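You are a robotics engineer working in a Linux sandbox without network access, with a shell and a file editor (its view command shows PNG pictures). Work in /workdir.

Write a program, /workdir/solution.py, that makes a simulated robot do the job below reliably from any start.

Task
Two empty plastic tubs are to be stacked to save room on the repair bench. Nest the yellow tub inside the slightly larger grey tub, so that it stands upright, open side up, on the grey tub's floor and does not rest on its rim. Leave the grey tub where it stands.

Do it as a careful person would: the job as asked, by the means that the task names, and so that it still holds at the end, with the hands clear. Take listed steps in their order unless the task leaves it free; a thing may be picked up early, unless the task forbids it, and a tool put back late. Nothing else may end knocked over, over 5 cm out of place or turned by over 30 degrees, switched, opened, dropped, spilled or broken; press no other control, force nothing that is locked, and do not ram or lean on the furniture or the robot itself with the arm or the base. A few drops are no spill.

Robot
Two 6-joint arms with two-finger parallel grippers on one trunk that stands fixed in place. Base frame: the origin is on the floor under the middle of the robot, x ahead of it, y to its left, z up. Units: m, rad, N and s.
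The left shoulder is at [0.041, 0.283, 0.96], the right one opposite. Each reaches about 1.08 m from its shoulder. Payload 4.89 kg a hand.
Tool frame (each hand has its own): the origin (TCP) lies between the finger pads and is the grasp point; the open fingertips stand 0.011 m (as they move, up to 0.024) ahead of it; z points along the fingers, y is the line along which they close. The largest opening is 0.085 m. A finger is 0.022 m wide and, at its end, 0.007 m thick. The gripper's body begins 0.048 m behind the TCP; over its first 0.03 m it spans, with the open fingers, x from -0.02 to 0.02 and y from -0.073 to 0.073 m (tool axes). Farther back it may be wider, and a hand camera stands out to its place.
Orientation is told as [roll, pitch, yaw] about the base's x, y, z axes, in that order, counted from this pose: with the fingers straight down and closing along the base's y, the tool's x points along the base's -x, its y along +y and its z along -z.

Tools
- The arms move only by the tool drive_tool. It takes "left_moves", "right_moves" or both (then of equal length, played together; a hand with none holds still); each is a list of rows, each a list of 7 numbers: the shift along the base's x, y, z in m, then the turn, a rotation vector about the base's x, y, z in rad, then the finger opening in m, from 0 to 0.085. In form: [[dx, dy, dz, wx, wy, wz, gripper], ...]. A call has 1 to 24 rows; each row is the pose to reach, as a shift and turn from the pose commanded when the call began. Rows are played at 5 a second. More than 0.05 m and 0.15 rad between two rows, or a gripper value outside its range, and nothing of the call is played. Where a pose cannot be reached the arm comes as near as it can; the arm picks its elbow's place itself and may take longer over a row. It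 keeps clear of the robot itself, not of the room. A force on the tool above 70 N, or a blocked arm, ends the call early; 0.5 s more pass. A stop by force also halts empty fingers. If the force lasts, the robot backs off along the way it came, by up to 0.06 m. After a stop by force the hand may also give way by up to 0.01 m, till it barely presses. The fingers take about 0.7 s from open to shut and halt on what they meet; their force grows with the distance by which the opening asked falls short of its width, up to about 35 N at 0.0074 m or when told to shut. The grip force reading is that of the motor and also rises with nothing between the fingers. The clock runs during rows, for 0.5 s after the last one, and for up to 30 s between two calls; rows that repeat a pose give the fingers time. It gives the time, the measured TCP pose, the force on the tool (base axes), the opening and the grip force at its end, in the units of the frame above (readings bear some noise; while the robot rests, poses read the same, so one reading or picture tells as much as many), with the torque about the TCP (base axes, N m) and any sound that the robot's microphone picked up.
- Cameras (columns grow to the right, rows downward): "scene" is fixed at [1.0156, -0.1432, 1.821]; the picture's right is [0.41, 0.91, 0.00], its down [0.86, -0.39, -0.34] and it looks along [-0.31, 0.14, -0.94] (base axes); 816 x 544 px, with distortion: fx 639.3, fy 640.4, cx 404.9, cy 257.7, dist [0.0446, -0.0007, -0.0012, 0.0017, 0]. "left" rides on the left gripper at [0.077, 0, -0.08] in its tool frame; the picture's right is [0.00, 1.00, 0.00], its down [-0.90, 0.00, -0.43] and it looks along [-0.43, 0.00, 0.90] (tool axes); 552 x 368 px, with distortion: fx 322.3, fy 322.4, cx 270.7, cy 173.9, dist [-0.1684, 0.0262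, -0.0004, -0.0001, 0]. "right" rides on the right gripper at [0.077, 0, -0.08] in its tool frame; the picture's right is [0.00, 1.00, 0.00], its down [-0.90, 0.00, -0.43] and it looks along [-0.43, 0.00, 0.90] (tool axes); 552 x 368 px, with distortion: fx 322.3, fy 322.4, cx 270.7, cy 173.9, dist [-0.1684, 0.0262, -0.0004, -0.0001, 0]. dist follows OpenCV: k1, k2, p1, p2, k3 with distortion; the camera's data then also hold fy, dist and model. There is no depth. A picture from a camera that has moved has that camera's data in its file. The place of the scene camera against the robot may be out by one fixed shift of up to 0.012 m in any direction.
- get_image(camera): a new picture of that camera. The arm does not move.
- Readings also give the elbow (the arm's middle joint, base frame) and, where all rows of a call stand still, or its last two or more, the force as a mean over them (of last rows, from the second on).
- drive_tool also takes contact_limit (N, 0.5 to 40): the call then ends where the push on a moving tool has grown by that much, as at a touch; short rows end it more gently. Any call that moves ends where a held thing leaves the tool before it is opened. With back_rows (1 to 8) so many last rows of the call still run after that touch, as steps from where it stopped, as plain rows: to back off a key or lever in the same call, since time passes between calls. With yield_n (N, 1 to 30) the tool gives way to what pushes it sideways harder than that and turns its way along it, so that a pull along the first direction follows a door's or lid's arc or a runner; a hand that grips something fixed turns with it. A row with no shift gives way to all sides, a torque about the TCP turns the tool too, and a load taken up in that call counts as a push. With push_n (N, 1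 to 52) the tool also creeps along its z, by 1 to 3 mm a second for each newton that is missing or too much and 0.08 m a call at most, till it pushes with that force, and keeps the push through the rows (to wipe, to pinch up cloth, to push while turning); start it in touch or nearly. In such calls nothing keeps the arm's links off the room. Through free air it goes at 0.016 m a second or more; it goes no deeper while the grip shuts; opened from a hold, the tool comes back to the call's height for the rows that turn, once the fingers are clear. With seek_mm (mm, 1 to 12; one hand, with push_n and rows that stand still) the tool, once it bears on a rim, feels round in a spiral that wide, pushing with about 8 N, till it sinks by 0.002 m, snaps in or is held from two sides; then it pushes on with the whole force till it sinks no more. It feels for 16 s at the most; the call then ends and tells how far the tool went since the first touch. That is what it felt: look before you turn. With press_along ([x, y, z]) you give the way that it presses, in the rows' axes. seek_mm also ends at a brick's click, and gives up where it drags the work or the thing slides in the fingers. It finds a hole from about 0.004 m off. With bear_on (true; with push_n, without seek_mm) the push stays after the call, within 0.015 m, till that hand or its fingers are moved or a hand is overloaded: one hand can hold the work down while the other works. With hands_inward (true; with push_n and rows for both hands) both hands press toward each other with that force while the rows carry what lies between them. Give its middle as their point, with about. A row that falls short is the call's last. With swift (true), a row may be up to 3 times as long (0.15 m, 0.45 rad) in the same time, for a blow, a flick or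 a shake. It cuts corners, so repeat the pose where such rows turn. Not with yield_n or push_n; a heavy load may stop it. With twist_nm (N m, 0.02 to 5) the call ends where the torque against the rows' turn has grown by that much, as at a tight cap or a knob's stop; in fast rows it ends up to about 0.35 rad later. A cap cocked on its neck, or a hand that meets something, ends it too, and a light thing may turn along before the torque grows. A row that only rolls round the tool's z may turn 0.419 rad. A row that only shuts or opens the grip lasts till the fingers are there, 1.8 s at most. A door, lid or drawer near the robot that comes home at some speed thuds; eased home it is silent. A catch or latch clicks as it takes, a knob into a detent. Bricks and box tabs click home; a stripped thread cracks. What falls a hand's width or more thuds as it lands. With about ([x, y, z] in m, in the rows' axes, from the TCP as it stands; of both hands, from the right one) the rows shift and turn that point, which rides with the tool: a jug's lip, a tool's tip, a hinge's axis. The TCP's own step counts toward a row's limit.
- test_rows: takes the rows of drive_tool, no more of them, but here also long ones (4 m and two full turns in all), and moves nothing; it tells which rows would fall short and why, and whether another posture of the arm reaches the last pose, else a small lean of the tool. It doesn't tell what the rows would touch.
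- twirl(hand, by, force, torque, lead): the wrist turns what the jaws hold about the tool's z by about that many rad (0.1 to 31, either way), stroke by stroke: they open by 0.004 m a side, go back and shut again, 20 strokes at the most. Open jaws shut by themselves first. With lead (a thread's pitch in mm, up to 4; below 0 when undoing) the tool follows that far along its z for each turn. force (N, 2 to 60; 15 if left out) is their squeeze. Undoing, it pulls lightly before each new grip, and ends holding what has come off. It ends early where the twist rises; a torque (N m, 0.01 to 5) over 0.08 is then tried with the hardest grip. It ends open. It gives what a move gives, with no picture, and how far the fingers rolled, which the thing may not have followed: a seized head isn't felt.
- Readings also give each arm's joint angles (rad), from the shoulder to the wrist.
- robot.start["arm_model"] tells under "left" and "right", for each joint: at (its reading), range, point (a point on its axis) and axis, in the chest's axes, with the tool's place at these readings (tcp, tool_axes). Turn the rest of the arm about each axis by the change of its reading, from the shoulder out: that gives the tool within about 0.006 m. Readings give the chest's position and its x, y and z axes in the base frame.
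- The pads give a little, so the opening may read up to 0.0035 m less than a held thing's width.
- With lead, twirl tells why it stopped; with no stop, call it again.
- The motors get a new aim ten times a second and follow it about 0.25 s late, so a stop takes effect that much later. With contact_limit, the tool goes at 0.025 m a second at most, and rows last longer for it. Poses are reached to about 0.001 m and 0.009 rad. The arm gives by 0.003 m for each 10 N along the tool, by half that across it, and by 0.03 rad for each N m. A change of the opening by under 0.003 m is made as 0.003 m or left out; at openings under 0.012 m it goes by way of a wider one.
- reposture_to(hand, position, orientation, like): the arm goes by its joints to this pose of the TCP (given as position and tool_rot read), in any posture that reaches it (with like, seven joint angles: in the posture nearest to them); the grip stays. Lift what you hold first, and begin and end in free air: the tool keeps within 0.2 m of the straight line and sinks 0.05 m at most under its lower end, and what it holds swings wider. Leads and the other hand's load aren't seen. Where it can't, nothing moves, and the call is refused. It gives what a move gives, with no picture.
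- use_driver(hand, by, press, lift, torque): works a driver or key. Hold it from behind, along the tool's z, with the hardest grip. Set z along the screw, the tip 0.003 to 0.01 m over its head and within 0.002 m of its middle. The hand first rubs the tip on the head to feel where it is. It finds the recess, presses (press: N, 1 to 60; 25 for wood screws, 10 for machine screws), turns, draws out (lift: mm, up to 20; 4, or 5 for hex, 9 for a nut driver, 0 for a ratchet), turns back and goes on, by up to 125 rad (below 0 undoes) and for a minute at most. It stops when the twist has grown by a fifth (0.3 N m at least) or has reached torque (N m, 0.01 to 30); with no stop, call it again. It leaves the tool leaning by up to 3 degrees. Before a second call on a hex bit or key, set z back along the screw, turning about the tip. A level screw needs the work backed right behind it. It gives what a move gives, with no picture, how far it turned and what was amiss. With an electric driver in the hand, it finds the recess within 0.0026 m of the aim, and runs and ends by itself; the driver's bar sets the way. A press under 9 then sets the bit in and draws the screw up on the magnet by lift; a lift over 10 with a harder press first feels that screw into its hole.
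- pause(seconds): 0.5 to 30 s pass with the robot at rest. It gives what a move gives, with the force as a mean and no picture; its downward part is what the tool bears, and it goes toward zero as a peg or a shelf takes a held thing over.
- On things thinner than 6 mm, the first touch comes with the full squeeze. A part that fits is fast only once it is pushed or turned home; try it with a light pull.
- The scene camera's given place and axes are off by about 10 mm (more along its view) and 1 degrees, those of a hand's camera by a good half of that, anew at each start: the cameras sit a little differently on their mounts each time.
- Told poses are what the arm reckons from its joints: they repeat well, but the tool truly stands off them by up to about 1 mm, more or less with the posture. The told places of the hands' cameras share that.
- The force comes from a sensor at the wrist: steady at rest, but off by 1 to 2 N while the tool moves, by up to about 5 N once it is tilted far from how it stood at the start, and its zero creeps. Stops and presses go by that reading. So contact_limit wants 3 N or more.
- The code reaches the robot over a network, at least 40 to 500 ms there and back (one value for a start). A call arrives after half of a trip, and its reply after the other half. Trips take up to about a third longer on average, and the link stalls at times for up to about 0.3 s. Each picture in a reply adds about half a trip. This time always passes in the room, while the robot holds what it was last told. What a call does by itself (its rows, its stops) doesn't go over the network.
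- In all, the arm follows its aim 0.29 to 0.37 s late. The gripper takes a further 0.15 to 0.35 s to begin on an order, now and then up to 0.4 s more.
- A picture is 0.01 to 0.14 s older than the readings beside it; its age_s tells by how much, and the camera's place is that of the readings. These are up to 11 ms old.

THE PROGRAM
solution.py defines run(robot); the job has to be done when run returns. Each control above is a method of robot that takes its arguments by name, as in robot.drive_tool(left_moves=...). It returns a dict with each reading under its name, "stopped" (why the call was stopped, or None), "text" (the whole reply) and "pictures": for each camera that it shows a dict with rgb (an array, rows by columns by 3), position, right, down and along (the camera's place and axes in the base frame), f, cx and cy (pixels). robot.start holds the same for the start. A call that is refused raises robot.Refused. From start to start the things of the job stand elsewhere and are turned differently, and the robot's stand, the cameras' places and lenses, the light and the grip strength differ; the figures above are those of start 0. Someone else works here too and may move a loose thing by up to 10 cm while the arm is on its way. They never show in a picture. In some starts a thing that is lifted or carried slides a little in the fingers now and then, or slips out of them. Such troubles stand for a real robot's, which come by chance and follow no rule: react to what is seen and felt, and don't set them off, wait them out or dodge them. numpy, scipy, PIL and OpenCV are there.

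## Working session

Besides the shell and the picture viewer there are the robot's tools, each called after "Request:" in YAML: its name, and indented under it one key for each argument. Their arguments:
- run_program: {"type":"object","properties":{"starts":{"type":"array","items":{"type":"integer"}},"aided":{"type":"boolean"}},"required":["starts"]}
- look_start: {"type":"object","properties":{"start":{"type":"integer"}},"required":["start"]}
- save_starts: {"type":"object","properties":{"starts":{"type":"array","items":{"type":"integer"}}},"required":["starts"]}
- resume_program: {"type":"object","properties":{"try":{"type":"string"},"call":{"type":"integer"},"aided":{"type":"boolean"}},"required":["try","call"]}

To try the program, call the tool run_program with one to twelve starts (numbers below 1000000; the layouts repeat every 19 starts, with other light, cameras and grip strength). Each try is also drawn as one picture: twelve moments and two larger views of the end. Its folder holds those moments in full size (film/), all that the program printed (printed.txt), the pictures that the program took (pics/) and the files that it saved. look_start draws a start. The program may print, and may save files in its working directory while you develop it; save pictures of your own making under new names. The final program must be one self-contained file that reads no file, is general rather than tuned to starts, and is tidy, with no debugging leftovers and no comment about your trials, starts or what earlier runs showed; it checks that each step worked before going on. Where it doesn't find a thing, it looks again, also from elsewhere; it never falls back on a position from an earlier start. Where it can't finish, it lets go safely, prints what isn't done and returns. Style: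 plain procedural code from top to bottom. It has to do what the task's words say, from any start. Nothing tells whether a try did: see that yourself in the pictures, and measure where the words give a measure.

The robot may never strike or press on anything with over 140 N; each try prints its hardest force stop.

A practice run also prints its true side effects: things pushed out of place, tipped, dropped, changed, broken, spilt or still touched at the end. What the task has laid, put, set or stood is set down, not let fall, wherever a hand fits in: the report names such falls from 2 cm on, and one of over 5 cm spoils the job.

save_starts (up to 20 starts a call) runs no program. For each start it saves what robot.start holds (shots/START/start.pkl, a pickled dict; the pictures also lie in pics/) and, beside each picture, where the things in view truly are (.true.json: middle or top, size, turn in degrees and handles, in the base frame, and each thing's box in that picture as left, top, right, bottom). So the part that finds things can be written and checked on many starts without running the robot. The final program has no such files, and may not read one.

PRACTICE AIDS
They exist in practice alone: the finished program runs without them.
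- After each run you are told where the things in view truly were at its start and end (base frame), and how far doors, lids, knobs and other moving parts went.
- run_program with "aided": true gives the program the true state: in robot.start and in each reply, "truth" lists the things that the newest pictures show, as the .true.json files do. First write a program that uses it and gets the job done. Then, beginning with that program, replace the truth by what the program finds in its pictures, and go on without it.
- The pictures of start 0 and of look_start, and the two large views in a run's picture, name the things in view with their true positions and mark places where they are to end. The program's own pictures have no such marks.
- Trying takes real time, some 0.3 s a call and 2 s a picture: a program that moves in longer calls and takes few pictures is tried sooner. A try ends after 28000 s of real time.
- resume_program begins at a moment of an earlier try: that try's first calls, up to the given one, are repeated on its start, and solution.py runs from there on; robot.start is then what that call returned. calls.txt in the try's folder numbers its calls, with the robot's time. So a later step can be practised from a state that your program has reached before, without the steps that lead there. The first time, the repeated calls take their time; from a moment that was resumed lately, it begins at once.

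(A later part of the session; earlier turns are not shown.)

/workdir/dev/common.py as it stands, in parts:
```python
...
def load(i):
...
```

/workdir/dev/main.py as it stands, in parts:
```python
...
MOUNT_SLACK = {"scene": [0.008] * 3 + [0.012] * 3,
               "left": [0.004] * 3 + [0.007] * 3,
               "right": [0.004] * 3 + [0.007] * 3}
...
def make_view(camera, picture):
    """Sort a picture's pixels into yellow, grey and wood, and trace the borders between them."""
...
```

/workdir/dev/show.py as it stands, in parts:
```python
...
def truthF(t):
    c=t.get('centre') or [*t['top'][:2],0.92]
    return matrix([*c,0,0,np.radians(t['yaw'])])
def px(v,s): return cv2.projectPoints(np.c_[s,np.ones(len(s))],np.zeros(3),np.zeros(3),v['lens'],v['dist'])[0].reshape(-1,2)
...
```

Request:
run_program:
  starts: [0,2,5,10,11,13,18]
  aided: true

```text
start 0: the program ran to its end; ended at 112 s after 69 calls; force stops 0; side effects: none; picture: runs/004_start0/film.png
truly, at the start (base frame, m): frets tub middle [0.91, 0.106, 0.925], turned -28.0 degrees; scrap tape tub top [0.873, -0.22, 0.883], turned 180.0 degrees; amplifier valve middle [0.692, 0.546, 0.895], turned -88.0 degrees; valve tester power switch middle [0.814, 0.495, 0.965], turned to -7.0 degrees (shut -7.0, open 7.0)
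truly, at the end (base frame, m): frets tub middle [0.87, -0.221, 0.929], turned 0.0 degrees; scrap tape tub top [0.873, -0.22, 0.883], turned 180.0 degrees
truly, parts that move: valve tester power switch turns from -7 (shut) to 7 (open) degrees: -7 at the start, -7 to -7 on the way, -7 at the end; valve tester test key slides from 0 (shut) to 3 (open) mm: -0 at the start, -0 to -0 on the way, -0 at the end; polish spray trigger turns from 0 (shut) to 20 (open) degrees: -0 at the start, -0 to -0 on the way, -0 at the end; valve tester heater v selector turns from 0 (shut) to 150 (open) degrees: 0 at the start, 0 to 0 on the way, 0 at the end
] yaw -0.3 truetilt 1 | G [ 0.868 -0.224  0.92 ] tilt 0.0 yaw 0.0 ERR [-5 -4  0] yaw 0.0 truetilt 0 | 1.2s g1.3/0.00 g1.3/0.00 y1.4/0.03
   MOVE! {'left': ([0.733, 0.086, 0.938, -0.023, -0.009, 1.569], [0.7327, 0.0865, 0.9568], 0.0028, [-0.4, 0.3, -0.9])} stopped in row 13 (left hand): the force on the tool changed by as much as was asked; the commanded pose now l []
[44] LOC5 Y [0.844 0.092 0.924] tilt 0.0 yaw -179.9 ERR [ 2  6 -1] yaw 0.1 truetilt 0 | G [ 0.874 -0.221  0.921] tilt 0.0 yaw -0.2 ERR [ 1 -1  1] yaw -0.2 truetilt None | 2.2s g1.9/0.02 g1.9/0.02 y1.9/0.02 y1.9/0.02 y1.0/0.19
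   PLAN ('right', array([ 0.108,  0.   ,  0.032, -0.   ,  0.25 ,  1.571])) 0.0s
[53] LOC6 Y [0.846 0.086 0.924] tilt 0.0 yaw 0.2 ERR [ 4  0 -1] yaw 0.2 truetilt 0 | G [ 0.876 -0.221  0.92 ] tilt 0.0 yaw -0.6 ERR [ 3 -1  0] yaw -0.6 truetilt 0 | 2.7s g1.1/0.01 g1.1/0.01 y1.8/0.03 y1.8/0.03 y1.2/0.11
Looking again: a tub is no longer where it was.
[66] LOC7 Y [0.843 0.091 0.924] tilt 0.0 yaw 0.2 ERR [ 1  5 -1] yaw 0.2 truetilt 0 | G [ 0.873 -0.223  0.92 ] tilt 0.0 yaw -0.1 ERR [ 0 -3  0] yaw -0.1 truetilt None | 2.3s g1.9/0.02 g1.9/0.02 y1.9/0.02 y1.9/0.02 y1.0/0.19
   PLAN ('right', array([-0.108,  0.   ,  0.032,  0.   ,  0.25 , -1.571])) 0.0s
[75] LOC8 Y [0.846 0.09  0.927] tilt 4.1 yaw 0.0 ERR [4 4 2] yaw 0.0 truetilt 0 | G [ 0.872 -0.217  0.92 ] tilt 0.0 yaw -0.6 ERR [-1  3  0] yaw -0.6 truetilt 0 | 2.6s g1.1/0.01 g1.1/0.01 y1.9/0.03 y1.9/0.03 y1.2/0.12
[86] LOC9 held Y [0.852 0.09  1.027] tilt 4.6 yaw -0.4 ERR [ 7  4 -5] yaw -0.4 truetilt 2 | G [ 0.877 -0.219  0.92 ] tilt 0.0 yaw -0.7 ERR [4 1 0] yaw -0.7 truetilt 0 | 1.6s g1.0/0.01 g1.0/0.01 y1.6/0.02
[91] LOC10 held Y None | G [ 0.875 -0.217  0.92 ] tilt 0.0 yaw -0.2 ERR [2 3 0] yaw -0.2 truetilt 0 | 0.7s g1.1/0.01 y1.8/0.12
[93] LOC11 held Y [ 0.874 -0.219  1.032] tilt 2.7 yaw -0.3 ERR [ 4  2 -2] yaw -0.3 truetilt 3 | G [ 0.875 -0.22   0.92 ] tilt 0.0 yaw -0.1 ERR [2 0 0] yaw -0.1 truetilt 0 | 1.3s g1.2/0.01 y1.7/0.03
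   MOVE! {'right': ([0.762, -0.219, 0.945, 0.028, 0.307, -1.565], [0.7612, -0.2186, 0.9658], 0.0031, [0.3, 0.7, -1.0])} stopped in row 12 (right hand): the force on the tool changed by as much as was asked; the commanded pose now  []
[111] LOC12 Y [ 0.87  -0.224  0.929] tilt 2.7 yaw -0.1 ERR [ 0 -3  0] yaw -0.1 truetilt 0 | G [ 0.874 -0.223  0.92 ] tilt 0.0 yaw -0.1 ERR [ 1 -3  0] yaw -0.1 truetilt None | 2.8s g1.5/0.02 y1.8/0.03 y1.8/0.03 y1.2/0.22
Done: the yellow tub stands on the grey tub's floor.

start 2: the program ran to its end; ended at 91 s after 58 calls; force stops 0; side effects: none; picture: runs/004_start2/film.png
truly, at the start (base frame, m): frets tub middle [0.802, 0.309, 0.925], turned -73.0 degrees; scrap tape tub top [0.82, -0.223, 0.883], turned 180.0 degrees; scrap tape tub middle [0.82, -0.223, 0.92], turned 180.0 degrees; valve tester power switch middle [0.814, 0.545, 0.965], turned to -7.0 degrees (shut -7.0, open 7.0); amplifier valve middle [0.692, 0.596, 0.895], turned -88.0 degrees; valve tester test key middle [0.81, 0.62, 0.963], slid to -0.0 (shut 0.0, open 0.003); amplifier valve middle [0.691, 0.691, 0.895], turned 83.0 degrees; valve tester middle [0.87, 0.64, 0.921], turned -90.0 degrees; valve tester heater v selector middle [0.808, 0.715, 0.969], turned to 0.0 degrees (shut 0.0, open 150.0)
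truly, at the end (base frame, m): frets tub middle [0.818, -0.223, 0.929], turned 180.0 degrees; scrap tape tub top [0.82, -0.223, 0.883], turned 180.0 degrees
truly, parts that move: valve tester power switch turns from -7 (shut) to 7 (open) degrees: -7 at the start, -7 to -7 on the way, -7 at the end; valve tester test key slides from 0 (shut) to 3 (open) mm: -0 at the start, -0 to -0 on the way, -0 at the end; valve tester heater v selector turns from 0 (shut) to 150 (open) degrees: 0 at the start, 0 to 0 on the way, 0 at the end; polish spray trigger turns from 0 (shut) to 20 (open) degrees: -0 at the start, -0 to -0 on the way, -0 at the end
8 -0.231  0.92 ] tilt 0.0 yaw 0.2 ERR [18 -8  0] yaw 0.2 truetilt 0 | 1.6s g0.7/0.00 g0.7/0.00 g0.1/0.04 y1.5/0.01
[32] LOC4 held Y [0.718 0.241 1.032] tilt 3.1 yaw 89.7 ERR [ 5  1 11] yaw -0.3 truetilt 1 | G [ 0.831 -0.23   0.92 ] tilt 0.0 yaw -0.4 ERR [11 -7  0] yaw -0.4 truetilt None | 1.5s g0.7/0.00 g0.7/0.00 g0.4/0.08 y1.6/0.01
[35] LOC5 held Y [0.719 0.24  1.029] tilt 1.6 yaw 90.2 ERR [4 1 9] yaw 0.2 truetilt 3 | G [ 0.83  -0.229  0.92 ] tilt 0.0 yaw -0.3 ERR [10 -6  0] yaw -0.3 truetilt None | 1.5s g0.7/0.00 g0.7/0.00 g0.4/0.08 y1.6/0.00
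   MOVE! {'left': ([0.729, 0.348, 0.928, -0.003, 0.016, 0.004], [0.7291, 0.3487, 0.9572], 0.0028, [0.0, 0.5, -2.0])} stopped in row 12 (left hand): the force on the tool changed by as much as was asked; the commanded pose now l []
[49] LOC6 Y [0.722 0.229 0.926] tilt 3.5 yaw 91.1 ERR [  5 -11   1] yaw 1.1 truetilt 0 | G [ 0.828 -0.242  0.92 ] tilt 0.0 yaw 0.1 ERR [  8 -19   0] yaw 0.1 truetilt None | 2.3s g2.0/0.01 g2.0/0.01 y1.9/0.01 y1.9/0.01 y1.0/0.22
   PLAN ('right', array([-0.108,  0.   ,  0.032,  0.   ,  0.25 ,  1.571])) 0.0s
[57] LOC7 Y [0.72  0.236 0.928] tilt 4.4 yaw 91.3 ERR [ 3 -4  3] yaw 1.3 truetilt 0 | G [ 0.827 -0.234  0.92 ] tilt 0.0 yaw 0.1 ERR [  7 -11   0] yaw 0.1 truetilt 0 | 2.5s g1.1/0.00 g1.1/0.00 y2.0/0.03 y1.9/0.04 y1.3/0.12
[67] LOC8 held Y [0.719 0.229 1.043] tilt 4.7 yaw 90.8 ERR [ 2 -6  3] yaw -0.2 truetilt 3 | G [ 0.825 -0.233  0.92 ] tilt 0.0 yaw -0.2 ERR [  5 -10   0] yaw -0.2 truetilt 0 | 1.4s g1.0/0.00 g1.0/0.00 y1.6/0.03
[74] LOC9 held Y [ 0.838 -0.237  1.018] tilt 4.2 yaw -0.4 ERR [ 7 -7 -9] yaw 0.6 truetilt 4 | G [ 0.825 -0.228  0.92 ] tilt 0.0 yaw -0.3 ERR [ 5 -5  0] yaw -0.3 truetilt 0 | 1.2s g1.4/0.01 g1.4/0.01 y1.5/0.01
[77] LOC10 held Y [ 0.825 -0.228  1.031] tilt 0.3 yaw -0.2 ERR [ 7 -8 -8] yaw -0.2 truetilt 1 | G [ 0.825 -0.231  0.92 ] tilt 0.0 yaw 0.0 ERR [ 5 -8  0] yaw 0.0 truetilt 0 | 1.1s g1.3/0.01 g1.3/0.01 y1.5/0.01
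   MOVE! {'right': ([0.709, -0.224, 0.945, -0.034, 0.293, 1.558], [0.7089, -0.2248, 0.9601], 0.0032, [-1.7, -0.1, -2.4])} stopped in row 13 (right hand): the force on the tool changed by as much as was asked; the commanded pose now  []
[90] LOC11 Y [ 0.826 -0.24   0.932] tilt 3.8 yaw 0.4 ERR [  8 -17   3] yaw 0.4 truetilt 0 | G [ 0.829 -0.241  0.92 ] tilt 0.0 yaw 0.1 ERR [  9 -18   0] yaw 0.1 truetilt None | 8.7s g1.7/0.01 g1.7/0.01 y1.5/0.01 y1.5/0.01 y1.1/0.20 y1.5/0.01 y1.5/0.01 y1.4/0.01 y0.9/0.25
Done: the yellow tub stands on the grey tub's floor.

start 5: the program ran to its end; ended at 57 s after 29 calls; force stops 0; side effects: none; picture: runs/004_start5/film.png
truly, at the start (base frame, m): frets tub middle [0.879, 0.081, 0.925], turned 137.0 degrees; scrap tape tub top [0.82, -0.247, 0.883], turned 180.0 degrees; scrap tape tub middle [0.82, -0.247, 0.92], turned 180.0 degrees
truly, at the end (base frame, m): frets tub middle [0.818, -0.25, 0.929], turned 180.0 degrees; scrap tape tub top [0.82, -0.247, 0.883], turned 180.0 degrees
truly, parts that move: valve tester power switch turns from -7 (shut) to 7 (open) degrees: -7 at the start, -7 to -7 on the way, -7 at the end; polish spray trigger turns from 0 (shut) to 20 (open) degrees: -0 at the start, -0 to -0 on the way, -0 at the end
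[0] LOC0 Y [0.875 0.085 0.925] tilt 0.0 yaw 137.8 ERR [-4  4  0] yaw 0.8 truetilt 0 | G [ 0.82  -0.245  0.921] tilt 0.0 yaw 0.8 ERR [0 2 1] yaw 0.8 truetilt 0 | 2.1s g1.5/0.00 g0.7/0.00 g0.6/0.00 y1.4/0.01 y0.8/0.22
[5] LOC1 Y [0.883 0.079 0.924] tilt 0.0 yaw 137.2 ERR [ 4 -2 -1] yaw 0.2 truetilt 0 | G [ 0.823 -0.253  0.921] tilt 0.0 yaw 0.3 ERR [ 3 -6  1] yaw 0.3 truetilt None | 2.6s g1.8/0.02 g1.9/0.02 y2.0/0.00 y2.0/0.00 y0.8/0.21
   PLAN ('right', array([ 0.108,  0.   ,  0.032, -0.   ,  0.44 ,  1.571])) 0.0s
[18] LOC2 Y [0.877 0.083 0.924] tilt 0.0 yaw 137.1 ERR [-2  2 -1] yaw 0.1 truetilt 0 | G [ 0.818 -0.246  0.92 ] tilt 0.0 yaw 0.2 ERR [-2  1  0] yaw 0.2 truetilt 0 | 2.7s g1.1/0.00 g1.1/0.00 g0.3/0.20 y1.7/0.04 y1.7/0.04 y1.1/0.10
[29] LOC3 held Y [0.877 0.087 1.023] tilt 4.0 yaw 138.1 ERR [ 0  3 -6] yaw 1.1 truetilt 1 | G [ 0.819 -0.249  0.92 ] tilt 0.0 yaw 0.1 ERR [-1 -2  0] yaw 0.1 truetilt 0 | 1.3s g1.1/0.01 g1.1/0.01 y1.6/0.04
[36] LOC4 held Y [ 0.822 -0.254  1.032] tilt 1.8 yaw 179.5 ERR [ 1 -2 -3] yaw 0.5 truetilt 3 | G [ 0.819 -0.252  0.92 ] tilt 0.0 yaw 0.2 ERR [-1 -5  0] yaw 0.2 truetilt 0 | 1.1s g1.1/0.02 y1.5/0.01
   MOVE! {'right': ([0.708, -0.249, 0.939, 0.05, 0.431, -1.554], [0.7081, -0.2488, 0.9617], 0.0031, [0.1, -0.3, -0.9])} stopped in row 12 (right hand): the force on the tool changed by as much as was asked; the commanded pose now  []
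[56] LOC5 Y [ 0.823 -0.254  0.928] tilt 2.2 yaw -0.1 ERR [ 5 -4 -1] yaw -0.1 truetilt 0 | G [ 0.825 -0.251  0.92 ] tilt 0.0 yaw 0.2 ERR [ 5 -4  0] yaw 0.2 truetilt None | 1.6s g1.4/0.01 y1.6/0.02 y1.6/0.02 y1.1/0.21
Done: the yellow tub stands on the grey tub's floor.

start 10: the program ran to its end; ended at 227 s after 119 calls; force stops 0; side effects: none; picture: runs/004_start10/film.png
truly, at the start (base frame, m): frets tub middle [0.708, 0.078, 0.925], turned 2.0 degrees; scrap tape tub top [0.68, -0.17, 0.883], turned -180.0 degrees; scrap tape tub middle [0.68, -0.17, 0.92], turned -180.0 degrees
truly, at the end (base frame, m): frets tub middle [0.679, -0.171, 0.929], turned 0.0 degrees; scrap tape tub top [0.68, -0.17, 0.883], turned -180.0 degrees
truly, parts that move: valve tester power switch turns from -7 (shut) to 7 (open) degrees: -7 at the start, -7 to -7 on the way, -7 at the end
 [ 0.679 -0.176  0.944] tilt 18.4 yaw 0.1 ERR [ 0 -5 15] yaw 0.1 truetilt 0 | G [ 0.683 -0.17   0.92 ] tilt 0.0 yaw 0.2 ERR [3 0 0] yaw 0.2 truetilt None | 1.8s g1.6/0.01 y1.8/0.03 y1.8/0.03 y1.1/0.23
   PLAN ('right', array([0.108, 0.   , 0.032, 0.   , 0.   , 1.571])) 0.0s
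[147] LOC15 Y [ 0.681 -0.165  0.938] tilt 9.6 yaw 179.5 ERR [2 6 9] yaw -0.5 truetilt 0 | G [ 0.684 -0.161  0.919] tilt 0.0 yaw -0.1 ERR [ 4  9 -1] yaw -0.1 truetilt 0 | 8.4s g1.2/0.06 y1.3/0.11 y1.8/0.08 y0.7/0.25 y1.7/0.08 y1.6/0.09 y0.8/0.25 y0.5/0.26 y0.7/0.25
Looking again: a tub is no longer where it was.
[162] LOC16 Y [ 0.679 -0.176  0.945] tilt 18.4 yaw 0.1 ERR [ 0 -5 16] yaw 0.1 truetilt 0 | G [ 0.683 -0.171  0.92 ] tilt 0.0 yaw 0.2 ERR [ 3 -1  0] yaw 0.2 truetilt None | 1.9s g1.6/0.02 y1.7/0.03 y1.8/0.03 y1.1/0.23
   PLAN ('right', array([-0.108,  0.   ,  0.032,  0.   ,  0.   , -1.571])) 0.0s
[172] LOC17 Y [ 0.673 -0.168  0.935] tilt 5.3 yaw 179.8 ERR [-6  3  6] yaw -0.2 truetilt 0 | G [ 0.676 -0.17   0.92 ] tilt 0.0 yaw -0.1 ERR [-4  0  0] yaw -0.1 truetilt 0 | 1.9s g1.2/0.02 y1.0/0.03 y1.4/0.04 y0.9/0.10
Looking again: a tub is no longer where it was.
[185] LOC18 Y [ 0.68  -0.176  0.945] tilt 18.2 yaw 0.1 ERR [ 1 -5 16] yaw 0.1 truetilt 0 | G [ 0.684 -0.171  0.92 ] tilt 0.0 yaw 0.4 ERR [ 4 -1  0] yaw 0.4 truetilt None | 1.7s g1.5/0.02 y1.8/0.03 y1.8/0.03 y0.9/0.23
   PLAN ('right', array([0.108, 0.   , 0.032, 0.   , 0.   , 1.571])) 0.0s
[191] LOC19 Y None | G [ 0.682 -0.172  0.92 ] tilt 0.0 yaw 0.1 ERR [ 2 -2  0] yaw 0.1 truetilt 0 | 6.9s g1.2/0.06 y1.3/0.11 y1.9/0.08 y0.8/0.22 y1.3/0.11 y0.7/0.25 y0.8/0.23 y0.7/0.21 y1.3/0.11
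Looking again: a tub was lost from sight.
[204] LOC20 Y [ 0.679 -0.178  0.936] tilt 6.5 yaw 0.1 ERR [ 0 -7  7] yaw 0.1 truetilt 0 | G [ 0.683 -0.18   0.92 ] tilt 0.0 yaw 0.5 ERR [  3 -10   0] yaw 0.5 truetilt None | 1.7s g1.4/0.01 y1.4/0.06 y1.8/0.04 y0.8/0.22
   PLAN ('left', array([-0.108,  0.   ,  0.032,  0.   ,  0.   ,  1.571])) 0.0s
[214] LOC21 Y [ 0.681 -0.169  0.938] tilt 7.5 yaw 0.5 ERR [2 2 9] yaw 0.5 truetilt 0 | G [ 0.684 -0.165  0.92 ] tilt 0.0 yaw 0.5 ERR [4 5 0] yaw 0.5 truetilt 0 | 1.7s g1.1/0.04 y1.6/0.06 y1.5/0.06 y1.1/0.12
Looking again: a tub is no longer where it was.
[226] LOC22 Y [ 0.681 -0.172  0.934] tilt 4.5 yaw 0.6 ERR [ 2 -1  5] yaw 0.6 truetilt 0 | G [ 0.684 -0.174  0.92 ] tilt 0.0 yaw 0.3 ERR [ 4 -4  0] yaw 0.3 truetilt None | 1.9s g1.4/0.01 y1.8/0.03 y1.8/0.04 y1.1/0.23
Done: the yellow tub stands on the grey tub's floor.

start 11: the program ran to its end; ended at 134 s after 65 calls; force stops 0; side effects: none; picture: runs/004_start11/film.png
truly, at the start (base frame, m): frets tub middle [0.75, 0.248, 0.925], turned 172.0 degrees; scrap tape tub top [0.82, -0.267, 0.883], turned -180.0 degrees; scrap tape tub middle [0.82, -0.267, 0.92], turned -180.0 degrees; valve tester power switch middle [0.814, 0.495, 0.965], turned to -7.0 degrees (shut -7.0, open 7.0); amplifier valve middle [0.692, 0.546, 0.895], turned -88.0 degrees; valve tester test key middle [0.81, 0.57, 0.963], slid to -0.0 (shut 0.0, open 0.003); amplifier valve middle [0.691, 0.641, 0.895], turned 83.0 degrees
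truly, at the end (base frame, m): frets tub middle [0.819, -0.267, 0.929], turned 179.0 degrees; scrap tape tub top [0.82, -0.267, 0.883], turned 180.0 degrees
truly, parts that move: valve tester power switch turns from -7 (shut) to 7 (open) degrees: -7 at the start, -7 to -7 on the way, -7 at the end; valve tester test key slides from 0 (shut) to 3 (open) mm: -0 at the start, -0 to -0 on the way, -0 at the end; valve tester heater v selector turns from 0 (shut) to 150 (open) degrees: 0 at the start, 0 to 0 on the way, 0 at the end
44 , -1.571])) 0.0s
[45] LOC4 Y [0.756 0.245 0.924] tilt 0.0 yaw -7.4 ERR [ 4 -4 -1] yaw 0.6 truetilt 0 | G [ 0.824 -0.277  0.92 ] tilt 0.0 yaw -0.1 ERR [  4 -10   0] yaw -0.1 truetilt None | 2.3s g1.0/0.00 g1.0/0.00 g0.3/0.11 y1.7/0.01 y1.7/0.01 y1.1/0.04
[55] LOC5 held Y [0.759 0.246 1.03 ] tilt 1.6 yaw -7.0 ERR [ 4 -2  1] yaw 0.0 truetilt 1 | G [ 0.825 -0.276  0.92 ] tilt 0.0 yaw -0.1 ERR [ 5 -9  0] yaw -0.1 truetilt None | 1.1s g0.9/0.00 g0.9/0.00 y1.6/0.01
[62] LOC6 held Y [ 0.825 -0.273  1.027] tilt 0.7 yaw 0.4 ERR [ 4  0 -3] yaw 1.4 truetilt 1 | G [ 0.822 -0.268  0.92 ] tilt 0.0 yaw 0.4 ERR [ 2 -1  0] yaw 0.4 truetilt 0 | 0.9s g1.4/0.01 y1.7/0.00
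   MOVE! {'right': ([0.709, -0.27, 0.941, 0.029, 0.428, -1.576], [0.709, -0.2684, 0.9607], 0.0032, [-0.8, -1.2, -2.1])} stopped in row 12 (right hand): the force on the tool changed by as much as was asked; the commanded pose now  []
[81] LOC7 Y [ 0.812 -0.262  0.947] tilt 22.2 yaw -179.9 ERR [-7  5 18] yaw 1.1 truetilt 0 | G [ 0.817 -0.269  0.919] tilt 0.0 yaw 0.3 ERR [-3 -2 -1] yaw 0.3 truetilt None | 8.0s g1.8/0.01 y1.3/0.01 y1.3/0.01 y0.9/0.16 y1.3/0.01 y1.4/0.04 y1.3/0.01 y1.0/0.16 y0.4/0.17
   PLAN ('right', array([ 0.108,  0.   ,  0.032,  0.   ,  0.   , -1.571])) 0.0s
[93] LOC8 Y [ 0.804 -0.269  0.953] tilt 24.1 yaw 3.2 ERR [-15  -2  24] yaw 4.2 truetilt 0 | G [ 0.816 -0.271  0.919] tilt 0.0 yaw -0.2 ERR [-4 -4 -1] yaw -0.2 truetilt 0 | 2.1s g1.5/0.01 g1.5/0.01 y1.0/0.05 y1.1/0.04 y0.9/0.13
Looking again: a tub is no longer where it was.
[102] LOC9 Y [ 0.812 -0.261  0.947] tilt 22.3 yaw -179.7 ERR [-7  6 18] yaw 1.3 truetilt 0 | G [ 0.817 -0.268  0.919] tilt 0.0 yaw 0.2 ERR [-3 -1 -1] yaw 0.2 truetilt None | 7.9s g1.9/0.01 y1.3/0.03 y1.5/0.00 y0.9/0.15 y1.3/0.01 y1.4/0.04 y1.3/0.01 y1.0/0.16 y0.4/0.17
   PLAN ('right', array([0.108, 0.   , 0.032, 0.   , 0.   , 1.571])) 0.0s
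[115] LOC10 Y [ 0.805 -0.265  0.964] tilt 23.5 yaw 1.5 ERR [-14   2  35] yaw 2.5 truetilt 0 | G [ 0.822 -0.276  0.92 ] tilt 0.0 yaw 0.1 ERR [ 2 -9  0] yaw 0.1 truetilt 0 | 10.1s g1.5/0.02 g1.6/0.01 y1.1/0.04 y1.1/0.04 y0.6/0.06 y1.1/0.04 y1.1/0.04 y1.1/0.04 y0.8/0.06
Looking again: a tub is no longer where it was.
[133] LOC11 Y [ 0.816 -0.27   0.93 ] tilt 2.7 yaw -179.9 ERR [-3 -3  1] yaw 1.1 truetilt 0 | G [ 0.817 -0.272  0.92 ] tilt 0.0 yaw 0.2 ERR [-3 -5  0] yaw 0.2 truetilt None | 7.8s g1.8/0.00 g1.8/0.00 y1.4/0.04 y1.5/0.00 y0.9/0.15 y1.3/0.01 y1.4/0.04 y1.4/0.01 y1.0/0.15
Done: the yellow tub stands on the grey tub's floor.

start 13: the program ran to its end; ended at 216 s after 119 calls; force stops 0; side effects: none; picture: runs/004_start13/film.png
truly, at the start (base frame, m): frets tub middle [0.947, 0.139, 0.925], turned -85.0 degrees; scrap tape tub top [0.82, -0.283, 0.883], turned 180.0 degrees; scrap tape tub middle [0.82, -0.283, 0.92], turned 180.0 degrees; valve tester power switch middle [0.814, 0.495, 0.965], turned to -7.0 degrees (shut -7.0, open 7.0)
truly, at the end (base frame, m): frets tub middle [0.836, 0.057, 0.925], turned -89.0 degrees; scrap tape tub top [0.82, -0.283, 0.883], turned 180.0 degrees; valve tester power switch middle [0.814, 0.495, 0.965], turned to -7.0 degrees (shut -7.0, open 7.0); valve tester test key middle [0.81, 0.57, 0.963], slid to -0.0 (shut 0.0, open 0.003)
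truly, parts that move: valve tester power switch turns from -7 (shut) to 7 (open) degrees: -7 at the start, -7 to -7 on the way, -7 at the end; valve tester test key slides from 0 (shut) to 3 (open) mm: -0 at the start, -0 to -0 on the way, -0 at the end; valve tester heater v selector turns from 0 (shut) to 150 (open) degrees: 0 at the start, 0 to 0 on the way, 0 at the end; polish spray trigger turns from 0 (shut) to 20 (open) degrees: -0 at the start, -0 to -0 on the way, -0 at the end
lt 0.0 yaw -0.3 ERR [-2 -3  1] yaw -0.3 truetilt None | 1.8s g1.6/0.00 g1.6/0.00 y1.9/0.00 y1.9/0.00 y0.9/0.23
   PLAN ('right', array([-0.108,  0.   ,  0.032,  0.   ,  0.25 ,  1.571])) 0.0s
[150] LOC16 Y [0.836 0.055 0.924] tilt 0.0 yaw 90.4 ERR [ 0 -2 -1] yaw -0.6 truetilt 0 | G [ 0.817 -0.29   0.921] tilt 0.0 yaw -0.8 ERR [-3 -7  1] yaw -0.8 truetilt 0 | 1.8s g1.2/0.00 g1.3/0.00 y1.8/0.06 y1.8/0.06 y1.0/0.16
Looking again: a tub is no longer where it was.
[160] LOC17 Y [0.837 0.06  0.924] tilt 0.0 yaw 90.2 ERR [ 1  3 -1] yaw -0.8 truetilt 0 | G [ 0.818 -0.286  0.921] tilt 0.0 yaw -0.2 ERR [-2 -3  1] yaw -0.2 truetilt None | 1.7s g1.5/0.00 g1.5/0.00 y1.9/0.00 y1.9/0.00 y0.9/0.23
   PLAN ('right', array([-0.108,  0.   ,  0.032,  0.   ,  0.25 ,  1.571])) 0.0s
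[168] LOC18 Y [0.837 0.055 0.924] tilt 0.0 yaw 90.3 ERR [ 1 -2 -1] yaw -0.7 truetilt 0 | G [ 0.817 -0.29   0.921] tilt 0.0 yaw -0.9 ERR [-3 -7  1] yaw -0.9 truetilt 0 | 1.8s g1.2/0.00 g1.2/0.00 y1.8/0.06 y1.8/0.06 y1.0/0.16
Looking again: a tub is no longer where it was.
[179] LOC19 Y [0.837 0.06  0.924] tilt 0.0 yaw 90.2 ERR [ 1  3 -1] yaw -0.8 truetilt 0 | G [ 0.818 -0.286  0.921] tilt 0.0 yaw -0.2 ERR [-2 -3  1] yaw -0.2 truetilt None | 2.1s g1.5/0.00 g1.6/0.00 y1.9/0.00 y1.9/0.00 y0.9/0.24
   PLAN ('right', array([-0.108,  0.   ,  0.032,  0.   ,  0.25 ,  1.571])) 0.0s
[187] LOC20 Y [0.837 0.055 0.924] tilt 0.0 yaw 90.3 ERR [ 1 -2 -1] yaw -0.7 truetilt 0 | G [ 0.817 -0.29   0.921] tilt 0.0 yaw -0.9 ERR [-3 -7  1] yaw -0.9 truetilt 0 | 1.7s g1.2/0.00 g1.2/0.00 y1.8/0.06 y1.8/0.06 y1.0/0.16
Looking again: a tub is no longer where it was.
[197] LOC21 Y [0.838 0.059 0.924] tilt 0.0 yaw 90.4 ERR [ 2  2 -1] yaw -0.6 truetilt 0 | G [ 0.819 -0.287  0.92 ] tilt 0.0 yaw -0.3 ERR [-1 -4  0] yaw -0.3 truetilt None | 1.9s g1.6/0.00 g1.6/0.00 y1.8/0.00 y1.8/0.00 y0.9/0.23
   PLAN ('right', array([-0.108,  0.   ,  0.032,  0.   ,  0.25 ,  1.571])) 0.0s
[205] LOC22 Y [0.837 0.055 0.924] tilt 0.0 yaw 90.4 ERR [ 1 -2 -1] yaw -0.6 truetilt 0 | G [ 0.817 -0.29   0.921] tilt 0.0 yaw -0.8 ERR [-3 -7  1] yaw -0.8 truetilt 0 | 1.8s g1.2/0.01 g1.2/0.01 y1.7/0.06 y1.7/0.06 y1.0/0.16
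Looking again: a tub is no longer where it was.
[216] LOC23 Y [0.837 0.06  0.924] tilt 0.0 yaw 90.3 ERR [ 1  3 -1] yaw -0.7 truetilt 0 | G [ 0.818 -0.286  0.921] tilt 0.0 yaw -0.3 ERR [-2 -3  1] yaw -0.3 truetilt None | 1.8s g1.6/0.00 g1.6/0.00 y1.9/0.00 y1.9/0.00 y0.9/0.24
Not done: the yellow tub is not inside the grey tub after several tries.

start 18: the program ran to its end; ended at 370 s after 177 calls; force stops 0; side effects: none; picture: runs/004_start18/film.png
truly, at the start (base frame, m): frets tub middle [0.802, 0.356, 0.925], turned -154.0 degrees; scrap tape tub top [0.706, -0.12, 0.883], turned 180.0 degrees; scrap tape tub middle [0.706, -0.12, 0.92], turned 180.0 degrees
truly, at the end (base frame, m): frets tub middle [0.704, -0.122, 0.929], turned -179.0 degrees; scrap tape tub top [0.706, -0.12, 0.883], turned 180.0 degrees
truly, parts that move: valve tester power switch turns from -7 (shut) to 7 (open) degrees: -7 at the start, -7 to -7 on the way, -7 at the end; valve tester test key slides from 0 (shut) to 3 (open) mm: -0 at the start, -0 to -0 on the way, -0 at the end; valve tester heater v selector turns from 0 (shut) to 150 (open) degrees: 0 at the start, 0 to 0 on the way, 0 at the end; polish spray trigger turns from 0 (shut) to 20 (open) degrees: -0 at the start, -0 to -0 on the way, -0 at the end
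tilt 0 | G [ 0.707 -0.13   0.92 ] tilt 0.0 yaw 0.4 ERR [  1 -10   0] yaw 0.4 truetilt None | 1.8s g1.2/0.01 y1.8/0.02 y1.8/0.02 y1.0/0.20
   PLAN ('left', array([-0.108,  0.   ,  0.032,  0.   ,  0.   ,  1.571])) 0.0s
[286] LOC26 Y [ 0.706 -0.12   0.93 ] tilt 2.8 yaw 1.9 ERR [2 2 1] yaw 0.9 truetilt 0 | G [ 0.71  -0.116  0.92 ] tilt 0.0 yaw 0.6 ERR [4 4 0] yaw 0.6 truetilt 0 | 1.7s g0.8/0.02 y1.6/0.02 y1.6/0.02 y1.1/0.10
Looking again: a tub is no longer where it was.
[301] LOC27 Y [ 0.703 -0.133  0.931] tilt 7.1 yaw 1.2 ERR [ -1 -11   2] yaw 0.2 truetilt 0 | G [ 0.708 -0.131  0.92 ] tilt 0.0 yaw 0.4 ERR [  2 -11   0] yaw 0.4 truetilt None | 1.8s g1.2/0.01 y1.8/0.02 y1.8/0.02 y1.0/0.20
   PLAN ('right', array([-0.108,  0.   ,  0.032,  0.   ,  0.   ,  1.571])) 0.0s
[308] LOC28 Y [ 0.692 -0.126  0.926] tilt 4.8 yaw 1.1 ERR [-12  -4  -3] yaw 0.1 truetilt 0 | G [ 0.719 -0.122  0.92 ] tilt 0.0 yaw 0.3 ERR [13 -2  0] yaw 0.3 truetilt 0 | 1.9s g1.2/0.02 y1.7/0.04 y1.7/0.03 y1.3/0.12
Looking again: a tub is no longer where it was.
[318] LOC29 Y [ 0.704 -0.133  0.931] tilt 7.3 yaw 1.0 ERR [  0 -11   2] yaw 0.0 truetilt 0 | G [ 0.709 -0.13   0.92 ] tilt 0.0 yaw 0.3 ERR [  3 -10   0] yaw 0.3 truetilt None | 1.7s g1.4/0.01 y1.7/0.02 y1.7/0.02 y1.0/0.20
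   PLAN ('right', array([-0.108,  0.   ,  0.032,  0.   ,  0.   ,  1.571])) 0.0s
[325] LOC30 Y [ 0.692 -0.126  0.925] tilt 4.7 yaw 1.2 ERR [-12  -4  -4] yaw 0.2 truetilt 0 | G [ 0.72  -0.122  0.92 ] tilt 0.0 yaw 0.2 ERR [14 -2  0] yaw 0.2 truetilt 0 | 8.1s g1.3/0.02 y1.7/0.05 y1.8/0.03 y1.3/0.13 y1.8/0.03 y1.2/0.05 y0.5/0.13 y0.9/0.19 y0.5/0.13
Looking again: a tub is no longer where it was.
[341] LOC31 Y [ 0.704 -0.131  0.93 ] tilt 7.7 yaw 0.9 ERR [ 0 -9  1] yaw -0.1 truetilt 0 | G [ 0.709 -0.129  0.92 ] tilt 0.0 yaw 0.3 ERR [ 3 -9  0] yaw 0.3 truetilt None | 2.0s g1.3/0.01 y1.7/0.02 y1.7/0.02 y1.0/0.20
   PLAN ('left', array([-0.108,  0.   ,  0.032,  0.   ,  0.   ,  1.571])) 0.0s
[353] LOC32 Y [ 0.706 -0.12   0.929] tilt 2.3 yaw 1.9 ERR [2 2 0] yaw 0.9 truetilt 0 | G [ 0.709 -0.116  0.92 ] tilt 0.0 yaw 0.6 ERR [3 4 0] yaw 0.6 truetilt 0 | 1.8s g0.8/0.02 y1.6/0.02 y1.6/0.02 y0.9/0.08
Looking again: a tub is no longer where it was.
[368] LOC33 Y [ 0.704 -0.132  0.93 ] tilt 7.6 yaw 1.2 ERR [  0 -10   1] yaw 0.2 truetilt 0 | G [ 0.708 -0.13   0.92 ] tilt 0.0 yaw 0.4 ERR [  2 -10   0] yaw 0.4 truetilt None | 1.9s g1.3/0.01 y1.7/0.02 y1.7/0.02 y1.0/0.19
Not done: the yellow tub is not inside the grey tub after several tries.
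```

```bash
cd /workdir/dev && cat > crop.py <<'E'
import sys,pickle
from show import *
rows=[]
for a in sys.argv[1:]:
    r,k=a.split(':'); L=pickle.load(open(f'/workdir/runs/{r}/log.pkl','rb'))[int(k)]
    t=[]
    for c in MOUNT_SLACK:
        p=L['pics'][c]; v=make_view(c,p); C=truthF(L['T']['frets tub'])[:3,3]
        l=(C-v['eye'])@v['axes'].T; u=px(v,(l[:2]/l[2])[None])[0]; w=int(min(0.21/l[2]*p['f'],200))
        im=cv2.getRectSubPix(p['rgb'][...,::-1].copy(),(2*w,int(1.6*w)),(float(u[0]),float(u[1])))
        t.append(cv2.resize(im,(600,480),interpolation=cv2.INTER_CUBIC))
    rows.append(np.hstack(t))
cv2.imwrite('/tmp/s.png',np.vstack(rows))
E
python3 crop.py 004_start11:6 004_start11:7 004_start10:16
```

```text
(no output)
```

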